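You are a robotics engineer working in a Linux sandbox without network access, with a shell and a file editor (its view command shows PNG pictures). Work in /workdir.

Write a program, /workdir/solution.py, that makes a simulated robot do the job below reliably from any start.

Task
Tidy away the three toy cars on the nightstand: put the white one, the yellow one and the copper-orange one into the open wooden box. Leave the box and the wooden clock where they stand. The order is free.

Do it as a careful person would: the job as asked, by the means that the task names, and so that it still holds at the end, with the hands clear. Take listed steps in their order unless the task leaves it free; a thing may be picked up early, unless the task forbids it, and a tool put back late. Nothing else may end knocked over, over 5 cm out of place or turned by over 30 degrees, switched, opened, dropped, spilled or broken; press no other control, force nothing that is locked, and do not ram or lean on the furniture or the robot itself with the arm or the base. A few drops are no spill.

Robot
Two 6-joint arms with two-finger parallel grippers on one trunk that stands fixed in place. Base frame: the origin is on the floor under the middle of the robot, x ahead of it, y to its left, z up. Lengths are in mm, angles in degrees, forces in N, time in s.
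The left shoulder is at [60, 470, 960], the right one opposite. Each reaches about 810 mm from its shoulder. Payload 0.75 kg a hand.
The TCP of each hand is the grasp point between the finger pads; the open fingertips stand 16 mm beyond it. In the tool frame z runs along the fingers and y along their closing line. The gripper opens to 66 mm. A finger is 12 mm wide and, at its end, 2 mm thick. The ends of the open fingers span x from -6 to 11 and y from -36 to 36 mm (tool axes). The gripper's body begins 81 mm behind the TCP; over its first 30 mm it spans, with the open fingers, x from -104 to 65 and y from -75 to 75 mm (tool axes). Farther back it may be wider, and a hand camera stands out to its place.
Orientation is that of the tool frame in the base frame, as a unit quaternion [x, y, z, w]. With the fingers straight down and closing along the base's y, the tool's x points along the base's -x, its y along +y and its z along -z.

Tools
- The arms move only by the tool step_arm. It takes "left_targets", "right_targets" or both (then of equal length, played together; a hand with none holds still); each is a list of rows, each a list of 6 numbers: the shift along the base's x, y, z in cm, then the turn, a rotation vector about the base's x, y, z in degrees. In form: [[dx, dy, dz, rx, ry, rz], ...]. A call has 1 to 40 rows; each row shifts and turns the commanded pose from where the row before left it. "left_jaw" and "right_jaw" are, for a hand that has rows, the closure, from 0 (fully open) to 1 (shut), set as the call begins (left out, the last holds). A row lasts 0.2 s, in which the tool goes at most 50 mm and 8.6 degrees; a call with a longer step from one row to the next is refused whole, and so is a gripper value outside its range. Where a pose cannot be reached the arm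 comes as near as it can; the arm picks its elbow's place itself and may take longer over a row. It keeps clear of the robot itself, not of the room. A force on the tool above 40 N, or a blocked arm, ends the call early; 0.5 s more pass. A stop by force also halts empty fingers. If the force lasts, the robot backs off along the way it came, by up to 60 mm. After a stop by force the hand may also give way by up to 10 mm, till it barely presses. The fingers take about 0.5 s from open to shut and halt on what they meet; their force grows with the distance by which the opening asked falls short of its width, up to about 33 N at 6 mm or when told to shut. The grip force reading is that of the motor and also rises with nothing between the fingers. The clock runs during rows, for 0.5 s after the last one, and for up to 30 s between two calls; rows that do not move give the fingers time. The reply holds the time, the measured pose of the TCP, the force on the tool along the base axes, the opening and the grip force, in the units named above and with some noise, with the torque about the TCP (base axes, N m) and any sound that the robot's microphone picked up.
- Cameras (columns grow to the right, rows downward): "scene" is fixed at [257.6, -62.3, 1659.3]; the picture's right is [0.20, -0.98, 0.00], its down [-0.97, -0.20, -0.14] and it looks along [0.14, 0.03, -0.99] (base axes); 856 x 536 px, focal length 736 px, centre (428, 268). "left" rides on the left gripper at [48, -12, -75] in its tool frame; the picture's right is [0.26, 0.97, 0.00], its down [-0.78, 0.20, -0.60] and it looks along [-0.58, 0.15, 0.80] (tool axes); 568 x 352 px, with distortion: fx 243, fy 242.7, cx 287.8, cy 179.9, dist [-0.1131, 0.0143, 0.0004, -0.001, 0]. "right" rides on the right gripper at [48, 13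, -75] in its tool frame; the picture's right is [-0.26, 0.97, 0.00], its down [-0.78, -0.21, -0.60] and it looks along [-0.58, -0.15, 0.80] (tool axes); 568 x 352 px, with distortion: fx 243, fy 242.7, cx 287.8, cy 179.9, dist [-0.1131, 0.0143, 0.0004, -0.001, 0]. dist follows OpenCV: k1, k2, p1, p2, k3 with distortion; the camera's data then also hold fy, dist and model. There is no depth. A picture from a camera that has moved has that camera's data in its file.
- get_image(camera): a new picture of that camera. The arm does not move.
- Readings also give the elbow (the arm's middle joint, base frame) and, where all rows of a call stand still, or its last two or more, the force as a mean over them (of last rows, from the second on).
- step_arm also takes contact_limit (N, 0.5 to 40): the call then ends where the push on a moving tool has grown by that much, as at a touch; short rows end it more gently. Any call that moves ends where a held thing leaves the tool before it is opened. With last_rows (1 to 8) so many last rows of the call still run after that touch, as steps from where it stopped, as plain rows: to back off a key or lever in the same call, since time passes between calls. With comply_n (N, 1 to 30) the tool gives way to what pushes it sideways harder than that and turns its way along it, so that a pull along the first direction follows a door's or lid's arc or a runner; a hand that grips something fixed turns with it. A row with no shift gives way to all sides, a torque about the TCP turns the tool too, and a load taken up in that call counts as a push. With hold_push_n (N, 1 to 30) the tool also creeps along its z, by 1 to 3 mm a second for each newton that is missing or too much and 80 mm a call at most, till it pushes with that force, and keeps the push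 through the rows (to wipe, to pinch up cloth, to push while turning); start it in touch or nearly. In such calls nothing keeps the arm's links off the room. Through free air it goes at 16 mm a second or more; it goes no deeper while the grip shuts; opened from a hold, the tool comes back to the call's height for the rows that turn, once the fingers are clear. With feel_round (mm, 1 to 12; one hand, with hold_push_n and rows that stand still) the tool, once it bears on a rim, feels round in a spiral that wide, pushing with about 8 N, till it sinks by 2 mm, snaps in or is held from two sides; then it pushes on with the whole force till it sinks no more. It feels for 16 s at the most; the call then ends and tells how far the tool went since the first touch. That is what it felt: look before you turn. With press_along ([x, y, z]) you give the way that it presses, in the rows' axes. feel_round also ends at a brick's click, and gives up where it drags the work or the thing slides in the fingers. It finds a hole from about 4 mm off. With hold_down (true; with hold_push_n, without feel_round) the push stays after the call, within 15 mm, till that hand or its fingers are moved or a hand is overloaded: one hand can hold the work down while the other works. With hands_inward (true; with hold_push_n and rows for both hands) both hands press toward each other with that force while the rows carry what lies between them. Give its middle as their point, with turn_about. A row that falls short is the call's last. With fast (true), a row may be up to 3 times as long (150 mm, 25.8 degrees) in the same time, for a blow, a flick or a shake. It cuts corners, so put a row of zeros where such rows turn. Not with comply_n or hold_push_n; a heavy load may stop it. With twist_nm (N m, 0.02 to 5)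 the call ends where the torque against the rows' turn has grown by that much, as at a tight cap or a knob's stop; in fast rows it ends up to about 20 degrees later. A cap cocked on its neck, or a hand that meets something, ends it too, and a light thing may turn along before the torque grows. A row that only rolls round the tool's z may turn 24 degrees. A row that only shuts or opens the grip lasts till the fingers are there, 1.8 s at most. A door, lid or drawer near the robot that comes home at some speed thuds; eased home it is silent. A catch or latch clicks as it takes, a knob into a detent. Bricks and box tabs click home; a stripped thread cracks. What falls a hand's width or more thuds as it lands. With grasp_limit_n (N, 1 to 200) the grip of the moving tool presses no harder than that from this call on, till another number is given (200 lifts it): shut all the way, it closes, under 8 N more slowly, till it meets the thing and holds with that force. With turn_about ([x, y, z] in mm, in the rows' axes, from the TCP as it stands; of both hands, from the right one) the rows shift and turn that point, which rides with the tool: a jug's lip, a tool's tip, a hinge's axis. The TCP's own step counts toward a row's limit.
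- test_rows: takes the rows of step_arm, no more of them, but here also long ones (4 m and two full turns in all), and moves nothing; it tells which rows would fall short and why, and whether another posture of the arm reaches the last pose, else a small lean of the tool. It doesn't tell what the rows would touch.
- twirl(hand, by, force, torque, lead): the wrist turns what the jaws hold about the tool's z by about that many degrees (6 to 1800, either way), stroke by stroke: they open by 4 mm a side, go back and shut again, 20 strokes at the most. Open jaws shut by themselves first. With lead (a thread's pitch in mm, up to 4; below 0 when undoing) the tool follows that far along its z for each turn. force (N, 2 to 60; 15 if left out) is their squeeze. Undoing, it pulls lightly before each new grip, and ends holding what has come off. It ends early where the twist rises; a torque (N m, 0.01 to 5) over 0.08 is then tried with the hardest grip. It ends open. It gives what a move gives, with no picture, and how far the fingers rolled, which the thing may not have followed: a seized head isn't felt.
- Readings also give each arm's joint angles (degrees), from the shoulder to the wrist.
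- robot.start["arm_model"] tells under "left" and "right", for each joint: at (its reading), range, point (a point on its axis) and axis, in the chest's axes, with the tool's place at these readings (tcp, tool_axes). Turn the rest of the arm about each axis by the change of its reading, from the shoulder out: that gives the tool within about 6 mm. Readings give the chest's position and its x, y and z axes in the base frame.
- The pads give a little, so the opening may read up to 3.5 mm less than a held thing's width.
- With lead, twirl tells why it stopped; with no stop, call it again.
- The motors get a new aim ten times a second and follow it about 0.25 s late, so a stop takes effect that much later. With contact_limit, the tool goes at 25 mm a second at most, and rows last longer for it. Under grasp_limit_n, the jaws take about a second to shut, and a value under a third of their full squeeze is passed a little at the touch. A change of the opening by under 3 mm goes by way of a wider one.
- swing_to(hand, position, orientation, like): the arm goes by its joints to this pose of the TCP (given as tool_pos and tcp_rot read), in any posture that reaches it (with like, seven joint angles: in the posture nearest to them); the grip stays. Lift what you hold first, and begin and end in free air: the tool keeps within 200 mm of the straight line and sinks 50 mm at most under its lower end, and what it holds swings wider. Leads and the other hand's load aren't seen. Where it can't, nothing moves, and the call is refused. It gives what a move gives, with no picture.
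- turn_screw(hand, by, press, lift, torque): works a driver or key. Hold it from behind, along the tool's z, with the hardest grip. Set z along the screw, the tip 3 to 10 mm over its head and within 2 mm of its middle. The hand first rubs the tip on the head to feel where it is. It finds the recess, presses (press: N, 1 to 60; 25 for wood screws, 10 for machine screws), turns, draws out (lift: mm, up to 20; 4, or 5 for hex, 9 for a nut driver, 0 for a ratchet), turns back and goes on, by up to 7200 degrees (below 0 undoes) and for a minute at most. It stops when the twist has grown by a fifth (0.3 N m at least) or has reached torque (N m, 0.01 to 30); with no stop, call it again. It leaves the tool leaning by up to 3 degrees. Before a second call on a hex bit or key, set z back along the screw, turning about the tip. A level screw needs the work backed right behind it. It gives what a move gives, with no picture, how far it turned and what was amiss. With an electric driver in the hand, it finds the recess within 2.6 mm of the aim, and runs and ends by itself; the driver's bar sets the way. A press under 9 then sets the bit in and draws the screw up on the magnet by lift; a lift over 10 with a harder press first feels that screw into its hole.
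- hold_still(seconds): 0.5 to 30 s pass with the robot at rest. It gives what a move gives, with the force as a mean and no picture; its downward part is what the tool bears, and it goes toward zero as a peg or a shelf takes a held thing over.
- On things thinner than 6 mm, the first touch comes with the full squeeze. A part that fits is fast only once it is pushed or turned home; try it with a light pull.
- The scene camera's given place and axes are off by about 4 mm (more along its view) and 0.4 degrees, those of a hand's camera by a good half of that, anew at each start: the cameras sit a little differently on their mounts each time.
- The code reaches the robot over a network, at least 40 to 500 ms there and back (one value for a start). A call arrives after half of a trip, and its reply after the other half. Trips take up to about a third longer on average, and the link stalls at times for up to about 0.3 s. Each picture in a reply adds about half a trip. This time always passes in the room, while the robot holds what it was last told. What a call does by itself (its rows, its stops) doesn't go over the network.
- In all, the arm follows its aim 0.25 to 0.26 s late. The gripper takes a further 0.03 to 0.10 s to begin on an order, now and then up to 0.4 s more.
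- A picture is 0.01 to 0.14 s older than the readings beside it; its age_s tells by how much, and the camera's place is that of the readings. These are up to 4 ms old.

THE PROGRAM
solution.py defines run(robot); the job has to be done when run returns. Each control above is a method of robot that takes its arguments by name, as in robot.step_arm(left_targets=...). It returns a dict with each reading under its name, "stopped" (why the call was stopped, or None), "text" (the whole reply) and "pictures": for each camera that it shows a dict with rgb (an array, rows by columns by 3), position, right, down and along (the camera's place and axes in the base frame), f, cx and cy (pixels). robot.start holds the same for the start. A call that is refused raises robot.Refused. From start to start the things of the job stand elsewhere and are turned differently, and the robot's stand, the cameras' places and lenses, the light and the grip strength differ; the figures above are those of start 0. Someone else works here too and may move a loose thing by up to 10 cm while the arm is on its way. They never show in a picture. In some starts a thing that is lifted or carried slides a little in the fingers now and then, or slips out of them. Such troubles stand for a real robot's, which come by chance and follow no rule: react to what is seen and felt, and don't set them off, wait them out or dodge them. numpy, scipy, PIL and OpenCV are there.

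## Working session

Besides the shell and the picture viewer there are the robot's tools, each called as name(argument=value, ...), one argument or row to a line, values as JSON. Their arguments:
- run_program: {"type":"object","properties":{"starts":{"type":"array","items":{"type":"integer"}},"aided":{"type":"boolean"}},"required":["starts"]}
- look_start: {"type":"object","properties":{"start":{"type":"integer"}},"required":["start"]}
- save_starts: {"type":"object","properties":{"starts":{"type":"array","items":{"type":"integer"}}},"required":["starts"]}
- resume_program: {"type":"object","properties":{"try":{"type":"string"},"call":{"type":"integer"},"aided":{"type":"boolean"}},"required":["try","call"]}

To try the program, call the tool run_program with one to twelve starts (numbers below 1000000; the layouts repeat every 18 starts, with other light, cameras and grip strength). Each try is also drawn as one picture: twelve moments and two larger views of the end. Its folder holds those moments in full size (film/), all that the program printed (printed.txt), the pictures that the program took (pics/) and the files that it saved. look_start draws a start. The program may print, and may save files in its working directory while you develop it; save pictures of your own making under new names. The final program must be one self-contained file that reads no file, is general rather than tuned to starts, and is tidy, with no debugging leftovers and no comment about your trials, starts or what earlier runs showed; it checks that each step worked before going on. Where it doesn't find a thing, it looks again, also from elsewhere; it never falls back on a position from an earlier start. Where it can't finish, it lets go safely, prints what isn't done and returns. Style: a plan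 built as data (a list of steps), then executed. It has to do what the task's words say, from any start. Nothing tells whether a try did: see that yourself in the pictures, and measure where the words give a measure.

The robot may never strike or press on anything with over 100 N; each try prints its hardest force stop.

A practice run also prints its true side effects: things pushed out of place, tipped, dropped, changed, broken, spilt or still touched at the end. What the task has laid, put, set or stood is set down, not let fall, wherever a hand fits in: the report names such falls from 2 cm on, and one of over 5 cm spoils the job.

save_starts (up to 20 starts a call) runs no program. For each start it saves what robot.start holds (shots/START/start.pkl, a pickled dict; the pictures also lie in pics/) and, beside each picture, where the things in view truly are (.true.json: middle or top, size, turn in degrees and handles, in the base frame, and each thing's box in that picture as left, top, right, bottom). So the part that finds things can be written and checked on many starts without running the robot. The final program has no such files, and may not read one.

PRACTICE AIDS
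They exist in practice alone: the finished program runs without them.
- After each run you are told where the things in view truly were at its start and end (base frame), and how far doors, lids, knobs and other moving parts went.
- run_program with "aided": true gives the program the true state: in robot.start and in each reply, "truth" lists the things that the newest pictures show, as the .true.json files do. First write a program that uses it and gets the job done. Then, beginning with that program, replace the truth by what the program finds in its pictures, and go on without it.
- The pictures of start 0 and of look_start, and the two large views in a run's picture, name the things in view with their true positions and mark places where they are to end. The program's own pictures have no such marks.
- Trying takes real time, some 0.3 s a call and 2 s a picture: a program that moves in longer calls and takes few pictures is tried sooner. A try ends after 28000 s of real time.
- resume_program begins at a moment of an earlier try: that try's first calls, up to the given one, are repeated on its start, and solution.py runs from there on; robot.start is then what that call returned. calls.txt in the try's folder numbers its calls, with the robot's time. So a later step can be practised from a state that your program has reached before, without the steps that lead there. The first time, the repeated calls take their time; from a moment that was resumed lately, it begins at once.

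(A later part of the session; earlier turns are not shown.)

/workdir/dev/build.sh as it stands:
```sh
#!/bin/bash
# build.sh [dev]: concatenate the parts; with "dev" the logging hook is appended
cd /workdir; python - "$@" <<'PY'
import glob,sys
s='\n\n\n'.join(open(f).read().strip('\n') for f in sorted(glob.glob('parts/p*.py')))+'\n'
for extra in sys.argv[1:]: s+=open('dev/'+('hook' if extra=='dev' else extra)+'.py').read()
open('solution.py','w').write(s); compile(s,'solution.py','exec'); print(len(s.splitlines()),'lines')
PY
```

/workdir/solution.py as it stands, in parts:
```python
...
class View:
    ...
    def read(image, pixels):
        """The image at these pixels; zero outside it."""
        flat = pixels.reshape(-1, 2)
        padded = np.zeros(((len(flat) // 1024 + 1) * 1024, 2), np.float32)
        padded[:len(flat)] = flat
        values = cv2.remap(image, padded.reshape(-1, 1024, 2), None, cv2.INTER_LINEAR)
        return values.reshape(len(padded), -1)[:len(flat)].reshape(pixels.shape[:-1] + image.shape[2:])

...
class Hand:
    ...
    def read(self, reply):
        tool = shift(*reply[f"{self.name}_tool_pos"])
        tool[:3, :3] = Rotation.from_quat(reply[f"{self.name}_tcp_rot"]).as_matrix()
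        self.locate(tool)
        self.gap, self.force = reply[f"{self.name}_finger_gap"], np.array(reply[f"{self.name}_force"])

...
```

run_program(
  starts=[305,306,909,906,908,915,927,924,925,926,933,945],
  aided=true,
)

```text
start 305: the program ran to its end; ended at 679 s after 324 calls; force stops 0; side effects: none; picture: runs/042_start305/film.png
truly, at the start (base frame, mm): toy car middle [339.0, 64.0, 703.0], turned 25.0 degrees; wooden box middle [374.0, -148.0, 724.0], turned -76.0 degrees; toy car middle [430.0, 44.0, 703.0], turned 63.0 degrees; toy car middle [445.0, -299.0, 703.0], turned 47.0 degrees; front wheel middle [358.0, 73.0, 697.0], turned to 0.0 degrees (shut 0.0, open 360.0); rear wheel middle [320.0, 55.0, 697.0], turned to 0.0 degrees (shut 0.0, open 360.0); front wheel middle [440.0, 63.0, 697.0], turned to -0.0 degrees (shut 0.0, open 360.0); rear wheel middle [420.0, 25.0, 697.0], turned to -0.0 degrees (shut 0.0, open 360.0); cage pendant middle [470.0, -130.0, 1248.0], turned -90.0 degrees; rear wheel middle [431.0, -314.0, 697.0], turned to 0.0 degrees (shut 0.0, open 360.0); front wheel middle [459.0, -284.0, 697.0], turned to 0.0 degrees (shut 0.0, open 360.0); wooden clock middle [561.0, -372.0, 791.0], turned -90.0 degrees
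truly, at the end (base frame, mm): toy car middle [329.0, -170.0, 707.0], turned -83.0 degrees; wooden box middle [374.0, -148.0, 724.0], turned -76.0 degrees; toy car middle [373.0, -144.0, 711.0], turned 105.0 degrees; toy car middle [422.0, -129.0, 711.0], turned 92.0 degrees; wooden clock middle [561.0, -372.0, 791.0], turned -90.0 degrees; front wheel middle [332.0, -191.0, 712.0], turned to 5.2 degrees (shut 0.0, open 360.0); rear wheel middle [378.0, -164.0, 705.0], turned to -19.1 degrees (shut 0.0, open 360.0); rear wheel middle [327.0, -149.0, 713.0], turned to -2.7 degrees (shut 0.0, open 360.0); rear wheel middle [423.0, -150.0, 705.0], turned to 17.1 degrees (shut 0.0, open 360.0); front wheel middle [368.0, -124.0, 705.0], turned to 10.7 degrees (shut 0.0, open 360.0); cage pendant middle [470.0, -130.0, 1248.0], turned -90.0 degrees
truly, parts that move: front wheel turns from 0 (shut) to 360 (open) degrees: 0 at the start, 0 to 0 on the way, 0 at the end; rear wheel turns from 0 (shut) to 360 (open) degrees: 0 at the start, 0 to 0 on the way, 0 at the end; front wheel turns from 0 (shut) to 360 (open) degrees: -0 at the start, -0 to -0 on the way, -0 at the end; rear wheel turns from 0 (shut) to 360 (open) degrees: -0 at the start, -0 to -0 on the way, -0 at the end; rear wheel turns from 0 (shut) to 360 (open) degrees: 0 at the start, 0 to 0 on the way, 0 at the end; front wheel turns from 0 (shut) to 360 (open) degrees: 0 at the start, 0 to 0 on the way, 0 at the end; top nightstand drawer slides from 0 (shut) to 250 (open) mm: -0 at the start, -0 to -0 on the way, -0 at the end; middle nightstand drawer slides from 0 (shut) to 250 (open) mm: 0 at the start, 0 to 0 on the way, 0 at the end
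Trouble: the white car slipped out of the fingers
Trouble: the white car is not where it should be
All three cars are set down in the box.

start 306: the program ran to its end; ended at 355 s after 167 calls; force stops 0; side effects: none; picture: runs/042_start306/film.png
truly, at the start (base frame, mm): toy car middle [396.0, 11.0, 703.0], turned -129.0 degrees; wooden box middle [441.0, -136.0, 724.0], turned 80.0 degrees; toy car middle [485.0, 61.0, 703.0], turned 144.0 degrees; toy car middle [486.0, -292.0, 703.0], turned -104.0 degrees; rear wheel middle [409.0, 27.0, 697.0], turned to 0.0 degrees (shut 0.0, open 360.0); front wheel middle [383.0, -5.0, 697.0], turned to 0.0 degrees (shut 0.0, open 360.0); front wheel middle [468.0, 73.0, 697.0], turned to -0.0 degrees (shut 0.0, open 360.0); cage pendant middle [520.0, -130.0, 1248.0], turned -90.0 degrees; rear wheel middle [502.0, 49.0, 697.0], turned to -0.0 degrees (shut 0.0, open 360.0); rear wheel middle [491.0, -272.0, 697.0], turned to 0.0 degrees (shut 0.0, open 360.0); front wheel middle [481.0, -312.0, 697.0], turned to 0.0 degrees (shut 0.0, open 360.0)
truly, at the end (base frame, mm): toy car middle [395.0, -128.0, 711.0], turned -73.0 degrees; wooden box middle [441.0, -136.0, 724.0], turned 80.0 degrees; toy car middle [489.0, -148.0, 711.0], turned -100.0 degrees; toy car middle [444.0, -123.0, 711.0], turned -97.0 degrees; wooden clock middle [603.0, -372.0, 791.0], turned -90.0 degrees
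truly, parts that move: rear wheel turns from 0 (shut) to 360 (open) degrees: 0 at the start, 0 to 0 on the way, 0 at the end; front wheel turns from 0 (shut) to 360 (open) degrees: 0 at the start, 0 to 0 on the way, 0 at the end; front wheel turns from 0 (shut) to 360 (open) degrees: -0 at the start, -0 to -0 on the way, -0 at the end; rear wheel turns from 0 (shut) to 360 (open) degrees: -0 at the start, -0 to -0 on the way, -0 at the end; rear wheel turns from 0 (shut) to 360 (open) degrees: 0 at the start, 0 to 0 on the way, 0 at the end; front wheel turns from 0 (shut) to 360 (open) degrees: 0 at the start, 0 to 0 on the way, 0 at the end; rear wheel turns from 0 (shut) to 360 (open) degrees: 0 at the start, -35.1 to 0 on the way, -35.1 at the end; front wheel turns from 0 (shut) to 360 (open) degrees: 0 at the start, -20.5 to 0 on the way, -20.5 at the end
All three cars are set down in the box.

start 909: the program ran to its end; ended at 446 s after 220 calls; force stops 0; side effects: none; picture: runs/042_start909/film.png
truly, at the start (base frame, mm): toy car middle [254.0, 357.0, 703.0], turned -141.0 degrees; wooden box middle [439.0, 202.0, 724.0], turned 101.0 degrees; toy car middle [411.0, 409.0, 703.0], turned -148.0 degrees; toy car middle [588.0, 70.0, 703.0], turned -152.0 degrees; cage pendant middle [459.0, 276.0, 1248.0], turned -45.0 degrees; front wheel middle [394.0, 398.0, 697.0], turned to -0.0 degrees (shut 0.0, open 360.0); front wheel middle [569.0, 60.0, 697.0], turned to 0.0 degrees (shut 0.0, open 360.0); rear wheel middle [429.0, 420.0, 697.0], turned to -0.0 degrees (shut 0.0, open 360.0); rear wheel middle [270.0, 370.0, 697.0], turned to 0.0 degrees (shut 0.0, open 360.0); front wheel middle [237.0, 344.0, 697.0], turned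 to 0.0 degrees (shut 0.0, open 360.0); rear wheel middle [606.0, 80.0, 697.0], turned to 0.0 degrees (shut 0.0, open 360.0)
truly, at the end (base frame, mm): toy car middle [416.0, 168.0, 711.0], turned -4.0 degrees; wooden box middle [439.0, 200.0, 724.0], turned 101.0 degrees; toy car middle [390.0, 214.0, 711.0], turned -155.0 degrees; toy car middle [478.0, 229.0, 711.0], turned -139.0 degrees; cage pendant middle [459.0, 276.0, 1248.0], turned -45.0 degrees; star cushion middle [527.0, -683.0, 755.0]
truly, parts that move: front wheel turns from 0 (shut) to 360 (open) degrees: -0 at the start, -0 to -0 on the way, -0 at the end; front wheel turns from 0 (shut) to 360 (open) degrees: 0 at the start, 0 to 0 on the way, 0 at the end; rear wheel turns from 0 (shut) to 360 (open) degrees: -0 at the start, -0 to -0 on the way, -0 at the end; rear wheel turns from 0 (shut) to 360 (open) degrees: 0 at the start, 0 to 0 on the way, -0 at the end; front wheel turns from 0 (shut) to 360 (open) degrees: 0 at the start, 0 to 0 on the way, 0 at the end; rear wheel turns from 0 (shut) to 360 (open) degrees: 0 at the start, 0 to 0 on the way, 0 at the end; top nightstand drawer slides from 0 (shut) to 250 (open) mm: -0 at the start, -0 to -0 on the way, -0 at the end; middle nightstand drawer slides from 0 (shut) to 250 (open) mm: 0 at the start, 0 to 0 on the way, 0 at the end
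All three cars are set down in the box.

start 906: the program ran to its end; ended at 455 s after 229 calls; force stops 0; side effects: none; picture: runs/042_start906/film.png
truly, at the start (base frame, mm): toy car middle [393.0, 9.0, 703.0], turned 48.0 degrees; wooden box middle [418.0, -136.0, 724.0], turned 104.0 degrees; toy car middle [516.0, 77.0, 703.0], turned -18.0 degrees; toy car middle [574.0, -287.0, 703.0], turned 99.0 degrees; cage pendant middle [520.0, -130.0, 1248.0], turned -90.0 degrees; rear wheel middle [379.0, -7.0, 697.0], turned to 0.0 degrees (shut 0.0, open 360.0); front wheel middle [407.0, 24.0, 697.0], turned to 0.0 degrees (shut 0.0, open 360.0)
truly, at the end (base frame, mm): toy car middle [420.0, -127.0, 711.0], turned -56.0 degrees; wooden box middle [418.0, -136.0, 724.0], turned 104.0 degrees; toy car middle [377.0, -154.0, 711.0], turned -103.0 degrees; toy car middle [483.0, -120.0, 711.0], turned 145.0 degrees; front wheel middle [373.0, -175.0, 705.0], turned to 56.9 degrees (shut 0.0, open 360.0)
truly, parts that move: rear wheel turns from 0 (shut) to 360 (open) degrees: 0 at the start, 0 to 0 on the way, 0 at the end; front wheel turns from 0 (shut) to 360 (open) degrees: 0 at the start, -0.7 to 56.9 on the way, 56.9 at the end; rear wheel turns from 0 (shut) to 360 (open) degrees: 0 at the start, 0 to 0 on the way, 0 at the end; rear wheel turns from 0 (shut) to 360 (open) degrees: 0 at the start, 0 to 0 on the way, 0 at the end; top nightstand drawer slides from 0 (shut) to 250 (open) mm: -0 at the start, -0 to -0 on the way, -0 at the end; front wheel turns from 0 (shut) to 360 (open) degrees: 0 at the start, 0 to 0 on the way, 0 at the end; rear wheel turns from 0 (shut) to 360 (open) degrees: -0 at the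 start, -0 to -0 on the way, -0 at the end; front wheel turns from 0 (shut) to 360 (open) degrees: -0 at the start, -0 to -0 on the way, -0 at the end
Trouble: the copper car slid in the fingers
All three cars are set down in the box.

start 908: the program ran to its end; ended at 628 s after 309 calls; force stops 0; side effects: none; picture: runs/042_start908/film.png
truly, at the start (base frame, mm): toy car middle [319.0, 64.0, 703.0], turned 165.0 degrees; wooden box middle [432.0, -162.0, 724.0], turned 116.0 degrees; toy car middle [561.0, 46.0, 703.0], turned -166.0 degrees; toy car middle [478.0, -415.0, 703.0], turned -37.0 degrees; wooden clock middle [616.0, -323.0, 791.0], turned -90.0 degrees; rear wheel middle [461.0, -402.0, 697.0], turned to 0.0 degrees (shut 0.0, open 360.0); cage pendant middle [470.0, -130.0, 1248.0], turned -90.0 degrees; front wheel middle [495.0, -428.0, 697.0], turned to 0.0 degrees (shut 0.0, open 360.0); front wheel middle [299.0, 70.0, 697.0], turned to 0.0 degrees (shut 0.0, open 360.0); rear wheel middle [339.0, 58.0, 697.0], turned to 0.0 degrees (shut 0.0, open 360.0); front wheel middle [541.0, 41.0, 697.0], turned to -0.0 degrees (shut 0.0, open 360.0); top nightstand drawer middle [417.0, -179.0, 523.0], slid to -0.0 (shut 0.0, open 250.0)
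truly, at the end (base frame, mm): toy car middle [428.0, -139.0, 711.0], turned -122.0 degrees; wooden box middle [432.0, -162.0, 724.0], turned 116.0 degrees; toy car middle [486.0, -152.0, 711.0], turned -164.0 degrees; toy car middle [386.0, -191.0, 711.0], turned -58.0 degrees
truly, parts that move: rear wheel turns from 0 (shut) to 360 (open) degrees: 0 at the start, 0 to 0 on the way, 0 at the end; front wheel turns from 0 (shut) to 360 (open) degrees: 0 at the start, 0 to 0 on the way, 0 at the end; front wheel turns from 0 (shut) to 360 (open) degrees: 0 at the start, 0 to 0 on the way, 0 at the end; rear wheel turns from 0 (shut) to 360 (open) degrees: 0 at the start, 0 to 0 on the way, 0 at the end; front wheel turns from 0 (shut) to 360 (open) degrees: -0 at the start, -0 to -0 on the way, -0 at the end; top nightstand drawer slides from 0 (shut) to 250 (open) mm: -0 at the start, -0 to -0 on the way, -0 at the end; rear wheel turns from 0 (shut) to 360 (open) degrees: 0 at the start, -681.3 to 0 on the way, -681.3 at the end; rear wheel turns from 0 (shut) to 360 (open) degrees: -0 at the start, -0 to -0 on the way, -0 at the end
Trouble: the yellow car is not where it should be
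All three cars are set down in the box.

start 915: the program ran to its end; ended at 635 s after 266 calls; force stops 0; side effects: none; picture: runs/042_start915/film.png
truly, at the start (base frame, mm): toy car middle [378.0, 67.0, 703.0], turned 30.0 degrees; wooden box middle [425.0, -86.0, 724.0], turned 112.0 degrees; toy car middle [541.0, 58.0, 703.0], turned -8.0 degrees; toy car middle [522.0, -266.0, 703.0], turned -172.0 degrees; wooden clock middle [616.0, -312.0, 791.0], turned -90.0 degrees; front wheel middle [396.0, 78.0, 697.0], turned to 0.0 degrees (shut 0.0, open 360.0); rear wheel middle [360.0, 56.0, 697.0], turned to 0.0 degrees (shut 0.0, open 360.0); front wheel middle [501.0, -269.0, 697.0], turned to 0.0 degrees (shut 0.0, open 360.0); rear wheel middle [543.0, -263.0, 697.0], turned to 0.0 degrees (shut 0.0, open 360.0); front wheel middle [562.0, 55.0, 697.0], turned to -0.0 degrees (shut 0.0, open 360.0); cage pendant middle [470.0, -130.0, 1248.0], turned -90.0 degrees
truly, at the end (base frame, mm): toy car middle [386.0, -102.0, 711.0], turned 8.0 degrees; wooden box middle [425.0, -86.0, 724.0], turned 112.0 degrees; toy car middle [490.0, -71.0, 711.0], turned -7.0 degrees; toy car middle [432.0, -77.0, 711.0], turned 120.0 degrees; wooden clock middle [616.0, -312.0, 791.0], turned -90.0 degrees
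truly, parts that move: front wheel turns from 0 (shut) to 360 (open) degrees: 0 at the start, 0 to 0 on the way, 0 at the end; rear wheel turns from 0 (shut) to 360 (open) degrees: 0 at the start, 0 to 0 on the way, 0 at the end; front wheel turns from 0 (shut) to 360 (open) degrees: 0 at the start, 0 to 0 on the way, 0 at the end; rear wheel turns from 0 (shut) to 360 (open) degrees: 0 at the start, 0 to 0 on the way, 0 at the end; front wheel turns from 0 (shut) to 360 (open) degrees: -0 at the start, -0 to -0 on the way, -0 at the end; rear wheel turns from 0 (shut) to 360 (open) degrees: 0 at the start, -19 to 12.6 on the way, -19 at the end; top nightstand drawer slides from 0 (shut) to 250 (open) mm: -0 at the start, -0 to -0 on the way, -0 at the end; rear wheel turns from 0 (shut) to 360 (open) degrees: -0 at the start, -0 to -0 on the way, -0 at the end
Trouble: the right hand met something above the white car
All three cars are set down in the box.

start 927: the program ran to its end; ended at 551 s after 252 calls; force stops 0; side effects: none; picture: runs/042_start927/film.png
truly, at the start (base frame, mm): toy car middle [254.0, 357.0, 703.0], turned -141.0 degrees; wooden box middle [439.0, 202.0, 724.0], turned 101.0 degrees; toy car middle [412.0, 409.0, 703.0], turned -148.0 degrees; toy car middle [588.0, 70.0, 703.0], turned -152.0 degrees; cage pendant middle [459.0, 276.0, 1248.0], turned -45.0 degrees; front wheel middle [394.0, 398.0, 697.0], turned to -0.0 degrees (shut 0.0, open 360.0); rear wheel middle [270.0, 370.0, 697.0], turned to 0.0 degrees (shut 0.0, open 360.0); rear wheel middle [429.0, 420.0, 697.0], turned to -0.0 degrees (shut 0.0, open 360.0); front wheel middle [238.0, 344.0, 697.0], turned to 0.0 degrees (shut 0.0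, open 360.0); front wheel middle [569.0, 60.0, 697.0], turned to 0.0 degrees (shut 0.0, open 360.0); rear wheel middle [606.0, 80.0, 697.0], turned to 0.0 degrees (shut 0.0, open 360.0)
truly, at the end (base frame, mm): toy car middle [497.0, 198.0, 711.0], turned 7.0 degrees; wooden box middle [440.0, 201.0, 724.0], turned 101.0 degrees; toy car middle [393.0, 217.0, 711.0], turned -158.0 degrees; toy car middle [405.0, 172.0, 711.0], turned -178.0 degrees; cage pendant middle [459.0, 276.0, 1248.0], turned -45.0 degrees; star cushion middle [527.0, -683.0, 755.0]; rear wheel middle [413.0, 225.0, 705.0], turned to 3.9 degrees (shut 0.0, open 360.0); front wheel middle [374.0, 209.0, 705.0], turned to -17.7 degrees (shut 0.0, open 360.0)
truly, parts that move: front wheel turns from 0 (shut) to 360 (open) degrees: -0 at the start, -0 to -0 on the way, -0 at the end; rear wheel turns from 0 (shut) to 360 (open) degrees: 0 at the start, 0 to 0 on the way, 0 at the end; rear wheel turns from 0 (shut) to 360 (open) degrees: -0 at the start, -0 to -0 on the way, -0 at the end; front wheel turns from 0 (shut) to 360 (open) degrees: 0 at the start, 0 to 0 on the way, 0 at the end; front wheel turns from 0 (shut) to 360 (open) degrees: 0 at the start, 0 to 0 on the way, 0 at the end; rear wheel turns from 0 (shut) to 360 (open) degrees: 0 at the start, 0 to 0 on the way, 0 at the end; top nightstand drawer slides from 0 (shut) to 250 (open) mm: -0 at the start, -0 to -0 on the way, -0 at the end; middle nightstand drawer slides from 0 (shut) to 250 (open) mm: 0 at the start, 0 to 0 on the way, 0 at the end
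All three cars are set down in the box.

start 924: the program ran to its end; ended at 561 s after 293 calls; force stops 0; side effects: none; picture: runs/042_start924/film.png
truly, at the start (base frame, mm): toy car middle [393.0, 9.0, 703.0], turned 48.0 degrees; wooden box middle [418.0, -136.0, 724.0], turned 104.0 degrees; toy car middle [516.0, 77.0, 703.0], turned -18.0 degrees; toy car middle [574.0, -287.0, 703.0], turned 99.0 degrees; front wheel middle [407.0, 25.0, 697.0], turned to 0.0 degrees (shut 0.0, open 360.0); rear wheel middle [379.0, -7.0, 697.0], turned to 0.0 degrees (shut 0.0, open 360.0); cage pendant middle [520.0, -130.0, 1248.0], turned -90.0 degrees; wooden clock middle [666.0, -312.0, 791.0], turned -90.0 degrees; rear wheel middle [496.0, 83.0, 697.0], turned to -0.0 degrees (shut 0.0, open 360.0); rear wheel middle [577.0, -308.0, 697.0], turned to 0.0 degrees (shut 0.0, open 360.0); front wheel middle [571.0, -266.0, 697.0], turned to 0.0 degrees (shut 0.0, open 360.0); front wheel middle [536.0, 71.0, 697.0], turned to -0.0 degrees (shut 0.0, open 360.0)
truly, at the end (base frame, mm): toy car middle [479.0, -120.0, 711.0], turned -67.0 degrees; wooden box middle [418.0, -136.0, 724.0], turned 104.0 degrees; toy car middle [376.0, -152.0, 707.0], turned 115.0 degrees; toy car middle [433.0, -137.0, 711.0], turned 158.0 degrees; rear wheel middle [385.0, -171.0, 713.0], turned to 8.3 degrees (shut 0.0, open 360.0); front wheel middle [367.0, -133.0, 712.0], turned to 5.4 degrees (shut 0.0, open 360.0); wooden clock middle [666.0, -312.0, 791.0], turned -90.0 degrees; rear wheel middle [452.0, -145.0, 705.0], turned to -23.9 degrees (shut 0.0, open 360.0); front wheel middle [413.0, -130.0, 705.0], turned to 132.0 degrees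 (shut 0.0, open 360.0)
truly, parts that move: front wheel turns from 0 (shut) to 360 (open) degrees: 0 at the start, 0 to 0 on the way, 0 at the end; rear wheel turns from 0 (shut) to 360 (open) degrees: 0 at the start, 0 to 0 on the way, 0 at the end; rear wheel turns from 0 (shut) to 360 (open) degrees: -0 at the start, -0 to -0 on the way, -0 at the end; rear wheel turns from 0 (shut) to 360 (open) degrees: 0 at the start, 0 to 0 on the way, 0 at the end; front wheel turns from 0 (shut) to 360 (open) degrees: 0 at the start, 0 to 0 on the way, 0 at the end; front wheel turns from 0 (shut) to 360 (open) degrees: -0 at the start, -0 to -0 on the way, -0 at the end; front wheel turns from 0 (shut) to 360 (open) degrees: 0 at the start, 0 to 0 on the way, 0 at the end; rear wheel turns from 0 (shut) to 360 (open) degrees: 0 at the start, -11.9 to 8.3 on the way, 8.3 at the end
Trouble: the copper car slipped out of the fingers
Trouble: the yellow car slipped out of the fingers
Trouble: the yellow car slipped out of the fingers
All three cars are set down in the box.

start 925: the program ran to its end; ended at 394 s after 182 calls; force stops 0; side effects: none; picture: runs/042_start925/film.png
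truly, at the start (base frame, mm): toy car middle [354.0, -84.0, 703.0], turned 108.0 degrees; wooden box middle [514.0, -128.0, 724.0], turned -16.0 degrees; toy car middle [518.0, 57.0, 703.0], turned -61.0 degrees; toy car middle [521.0, -307.0, 703.0], turned -161.0 degrees; wooden clock middle [616.0, -340.0, 791.0], turned -90.0 degrees; front wheel middle [501.0, -314.0, 697.0], turned to 0.0 degrees (shut 0.0, open 360.0); rear wheel middle [541.0, -300.0, 697.0], turned to 0.0 degrees (shut 0.0, open 360.0); cage pendant middle [470.0, -130.0, 1248.0], turned -90.0 degrees; front wheel middle [347.0, -64.0, 697.0], turned to 0.0 degrees (shut 0.0, open 360.0); rear wheel middle [361.0, -104.0, 697.0], turned to 0.0 degrees (shut 0.0, open 360.0); rear wheel middle [508.0, 75.0, 697.0], turned to -0.0 degrees (shut 0.0, open 360.0); front wheel middle [528.0, 39.0, 697.0], turned to -0.0 degrees (shut 0.0, open 360.0)
truly, at the end (base frame, mm): toy car middle [479.0, -157.0, 711.0], turned -86.0 degrees; wooden box middle [514.0, -128.0, 724.0], turned -16.0 degrees; toy car middle [510.0, -77.0, 711.0], turned 83.0 degrees; toy car middle [528.0, -157.0, 711.0], turned -116.0 degrees; wooden clock middle [616.0, -340.0, 791.0], turned -90.0 degrees; front wheel middle [481.0, -178.0, 705.0], turned to -14.6 degrees (shut 0.0, open 360.0); cage pendant middle [470.0, -130.0, 1248.0], turned -90.0 degrees; front wheel middle [518.0, -176.0, 705.0], turned to 17.9 degrees (shut 0.0, open 360.0); rear wheel middle [478.0, -136.0, 705.0], turned to -4.6 degrees (shut 0.0, open 360.0)
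truly, parts that move: front wheel turns from 0 (shut) to 360 (open) degrees: 0 at the start, 0 to 0 on the way, 0 at the end; rear wheel turns from 0 (shut) to 360 (open) degrees: 0 at the start, 0 to 0 on the way, 0 at the end; front wheel turns from 0 (shut) to 360 (open) degrees: 0 at the start, 0 to 0 on the way, 0 at the end; rear wheel turns from 0 (shut) to 360 (open) degrees: 0 at the start, 0 to 0 on the way, 0 at the end; rear wheel turns from 0 (shut) to 360 (open) degrees: -0 at the start, -0 to -0 on the way, -0 at the end; front wheel turns from 0 (shut) to 360 (open) degrees: -0 at the start, -0 to -0 on the way, -0 at the end; front wheel turns from 0 (shut) to 360 (open) degrees: 0 at the start, 0 to 0 on the way, 0 at the end; front wheel turns from 0 (shut) to 360 (open) degrees: 0.2 at the start, 0.2 to 0.2 on the way, 0.2 at the end
All three cars are set down in the box.

start 926: the program ran to its end; ended at 618 s after 310 calls; force stops 0; side effects: none; picture: runs/042_start926/film.png
truly, at the start (base frame, mm): toy car middle [319.0, 64.0, 703.0], turned 165.0 degrees; wooden box middle [432.0, -162.0, 724.0], turned 116.0 degrees; toy car middle [561.0, 46.0, 703.0], turned -166.0 degrees; toy car middle [478.0, -415.0, 703.0], turned -37.0 degrees; cage pendant middle [470.0, -130.0, 1248.0], turned -90.0 degrees; front wheel middle [299.0, 70.0, 697.0], turned to 0.0 degrees (shut 0.0, open 360.0); rear wheel middle [339.0, 58.0, 697.0], turned to 0.0 degrees (shut 0.0, open 360.0); rear wheel middle [461.0, -402.0, 697.0], turned to 0.0 degrees (shut 0.0, open 360.0); front wheel middle [541.0, 41.0, 697.0], turned to -0.0 degrees (shut 0.0, open 360.0)
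truly, at the end (base frame, mm): toy car middle [389.0, -167.0, 711.0], turned -95.0 degrees; wooden box middle [432.0, -162.0, 724.0], turned 116.0 degrees; toy car middle [488.0, -162.0, 711.0], turned -179.0 degrees; toy car middle [431.0, -152.0, 711.0], turned -82.0 degrees; front wheel middle [387.0, -187.0, 705.0], turned to -17.9 degrees (shut 0.0, open 360.0); wooden clock middle [616.0, -323.0, 791.0], turned -90.0 degrees; front wheel middle [434.0, -173.0, 705.0], turned to -694.5 degrees (shut 0.0, open 360.0); rear wheel middle [391.0, -146.0, 705.0], turned to -8.1 degrees (shut 0.0, open 360.0); front wheel middle [467.0, -163.0, 705.0], turned to 52.0 degrees (shut 0.0, open 360.0); cage pendant middle [470.0, -130.0, 1248.0], turned -90.0 degrees; rear wheel middle [509.0, -162.0, 705.0], turned to -52.2 degrees (shut 0.0, open 360.0)
truly, parts that move: front wheel turns from 0 (shut) to 360 (open) degrees: 0 at the start, 0 to 0 on the way, 0 at the end; rear wheel turns from 0 (shut) to 360 (open) degrees: 0 at the start, 0 to 0 on the way, 0 at the end; rear wheel turns from 0 (shut) to 360 (open) degrees: 0 at the start, 0 to 0 on the way, 0 at the end; front wheel turns from 0 (shut) to 360 (open) degrees: -0 at the start, -0 to -0 on the way, -0 at the end; front wheel turns from 0 (shut) to 360 (open) degrees: 0 at the start, 0 to 0 on the way, 0 at the end; top nightstand drawer slides from 0 (shut) to 250 (open) mm: -0 at the start, -0 to -0 on the way, -0 at the end; rear wheel turns from 0 (shut) to 360 (open) degrees: -0 at the start, -0 to -0 on the way, -0 at the end; rear wheel turns from 0 (shut) to 360 (open) degrees: 0.3 at the start, 0.3 to 0.3 on the way, 0.3 at the end
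Trouble: the yellow car is not where it should be
All three cars are set down in the box.

start 933: the program ran to its end; ended at 470 s after 198 calls; force stops 0; side effects: none; picture: runs/042_start933/film.png
truly, at the start (base frame, mm): toy car middle [378.0, 67.0, 703.0], turned 30.0 degrees; wooden box middle [425.0, -86.0, 724.0], turned 112.0 degrees; toy car middle [541.0, 58.0, 703.0], turned -8.0 degrees; toy car middle [522.0, -266.0, 703.0], turned -172.0 degrees; cage pendant middle [473.0, -122.0, 1248.0], turned -82.0 degrees; rear wheel middle [360.0, 56.0, 697.0], turned to 0.0 degrees (shut 0.0, open 360.0); front wheel middle [396.0, 78.0, 697.0], turned to 0.0 degrees (shut 0.0, open 360.0); rear wheel middle [520.0, 61.0, 697.0], turned to -0.0 degrees (shut 0.0, open 360.0); front wheel middle [562.0, 55.0, 697.0], turned to -0.0 degrees (shut 0.0, open 360.0)
truly, at the end (base frame, mm): toy car middle [368.0, -107.0, 711.0], turned 114.0 degrees; wooden box middle [425.0, -86.0, 724.0], turned 112.0 degrees; toy car middle [469.0, -87.0, 711.0], turned -83.0 degrees; toy car middle [422.0, -93.0, 711.0], turned 122.0 degrees; wooden clock middle [616.0, -312.0, 791.0], turned -90.0 degrees; rear wheel middle [377.0, -126.0, 705.0], turned to -8.7 degrees (shut 0.0, open 360.0); cage pendant middle [471.0, -130.0, 1248.0], turned -90.0 degrees
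truly, parts that move: rear wheel turns from 0 (shut) to 360 (open) degrees: 0 at the start, 0 to 0 on the way, 0 at the end; front wheel turns from 0 (shut) to 360 (open) degrees: 0 at the start, 0 to 0 on the way, 0 at the end; rear wheel turns from 0 (shut) to 360 (open) degrees: -0 at the start, -0 to -0 on the way, -0 at the end; front wheel turns from 0 (shut) to 360 (open) degrees: -0 at the start, -0 to -0 on the way, -0 at the end; front wheel turns from 0 (shut) to 360 (open) degrees: 0 at the start, 0 to 0.7 on the way, 0.7 at the end; rear wheel turns from 0 (shut) to 360 (open) degrees: 0 at the start, -8.7 to 3.4 on the way, -8.7 at the end; front wheel turns from 0 (shut) to 360 (open) degrees: 0 at the start, 0 to 0 on the way, 0 at the end; top nightstand drawer slides from 0 (shut) to 250 (open) mm: -0 at the start, -0 to -0 on the way, -0 at the end
Trouble: the white car is not where it should be
All three cars are set down in the box.

start 945: the program ran to its end; ended at 576 s after 274 calls; force stops 0; side effects: none; picture: runs/042_start945/film.png
truly, at the start (base frame, mm): toy car middle [254.0, 357.0, 703.0], turned -141.0 degrees; wooden box middle [439.0, 202.0, 724.0], turned 101.0 degrees; toy car middle [412.0, 409.0, 703.0], turned -148.0 degrees; toy car middle [588.0, 70.0, 703.0], turned -152.0 degrees; cage pendant middle [459.0, 276.0, 1248.0], turned -45.0 degrees; front wheel middle [394.0, 398.0, 697.0], turned to -0.0 degrees (shut 0.0, open 360.0); rear wheel middle [429.0, 420.0, 697.0], turned to -0.0 degrees (shut 0.0, open 360.0); rear wheel middle [270.0, 370.0, 697.0], turned to 0.0 degrees (shut 0.0, open 360.0); front wheel middle [238.0, 344.0, 697.0], turned to 0.0 degrees (shut 0.0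, open 360.0); front wheel middle [569.0, 60.0, 697.0], turned to 0.0 degrees (shut 0.0, open 360.0); rear wheel middle [606.0, 80.0, 697.0], turned to 0.0 degrees (shut 0.0, open 360.0)
truly, at the end (base frame, mm): toy car middle [426.0, 171.0, 711.0], turned 28.0 degrees; wooden box middle [440.0, 196.0, 724.0], turned 102.0 degrees; toy car middle [395.0, 206.0, 711.0], turned -136.0 degrees; toy car middle [490.0, 220.0, 711.0], turned -149.0 degrees; cage pendant middle [459.0, 276.0, 1248.0], turned -45.0 degrees; star cushion middle [527.0, -683.0, 755.0]; rear wheel middle [410.0, 221.0, 705.0], turned to -658.3 degrees (shut 0.0, open 360.0)
truly, parts that move: front wheel turns from 0 (shut) to 360 (open) degrees: -0 at the start, -0 to -0 on the way, -0 at the end; rear wheel turns from 0 (shut) to 360 (open) degrees: -0 at the start, -0 to -0 on the way, -0 at the end; rear wheel turns from 0 (shut) to 360 (open) degrees: 0 at the start, 0 to 0 on the way, 0 at the end; front wheel turns from 0 (shut) to 360 (open) degrees: 0 at the start, 0 to 0 on the way, 0 at the end; front wheel turns from 0 (shut) to 360 (open) degrees: 0 at the start, 0 to 0 on the way, 0 at the end; rear wheel turns from 0 (shut) to 360 (open) degrees: 0 at the start, 0 to 0 on the way, 0 at the end; top nightstand drawer slides from 0 (shut) to 250 (open) mm: -0 at the start, -0 to -0 on the way, -0 at the end; front wheel turns from 0 (shut) to 360 (open) degrees: -626.5 at the start, -626.5 to -626.5 on the way, -626.5 at the end
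Trouble: the copper car is not where it should be
All three cars are set down in the box.
```

```bash
cd /workdir/dev; cp -r ../parts parts_v13; ./build.sh; awk 'length>120' ../solution.py; grep -n -i -E "pickle|open\(|truth|DEV ONLY" ../solution.py; wc -l ../solution.py; python -c "import ast;ast.parse(open('/workdir/solution.py').read())"
```

```text
1947 lines
1947 ../solution.py
```

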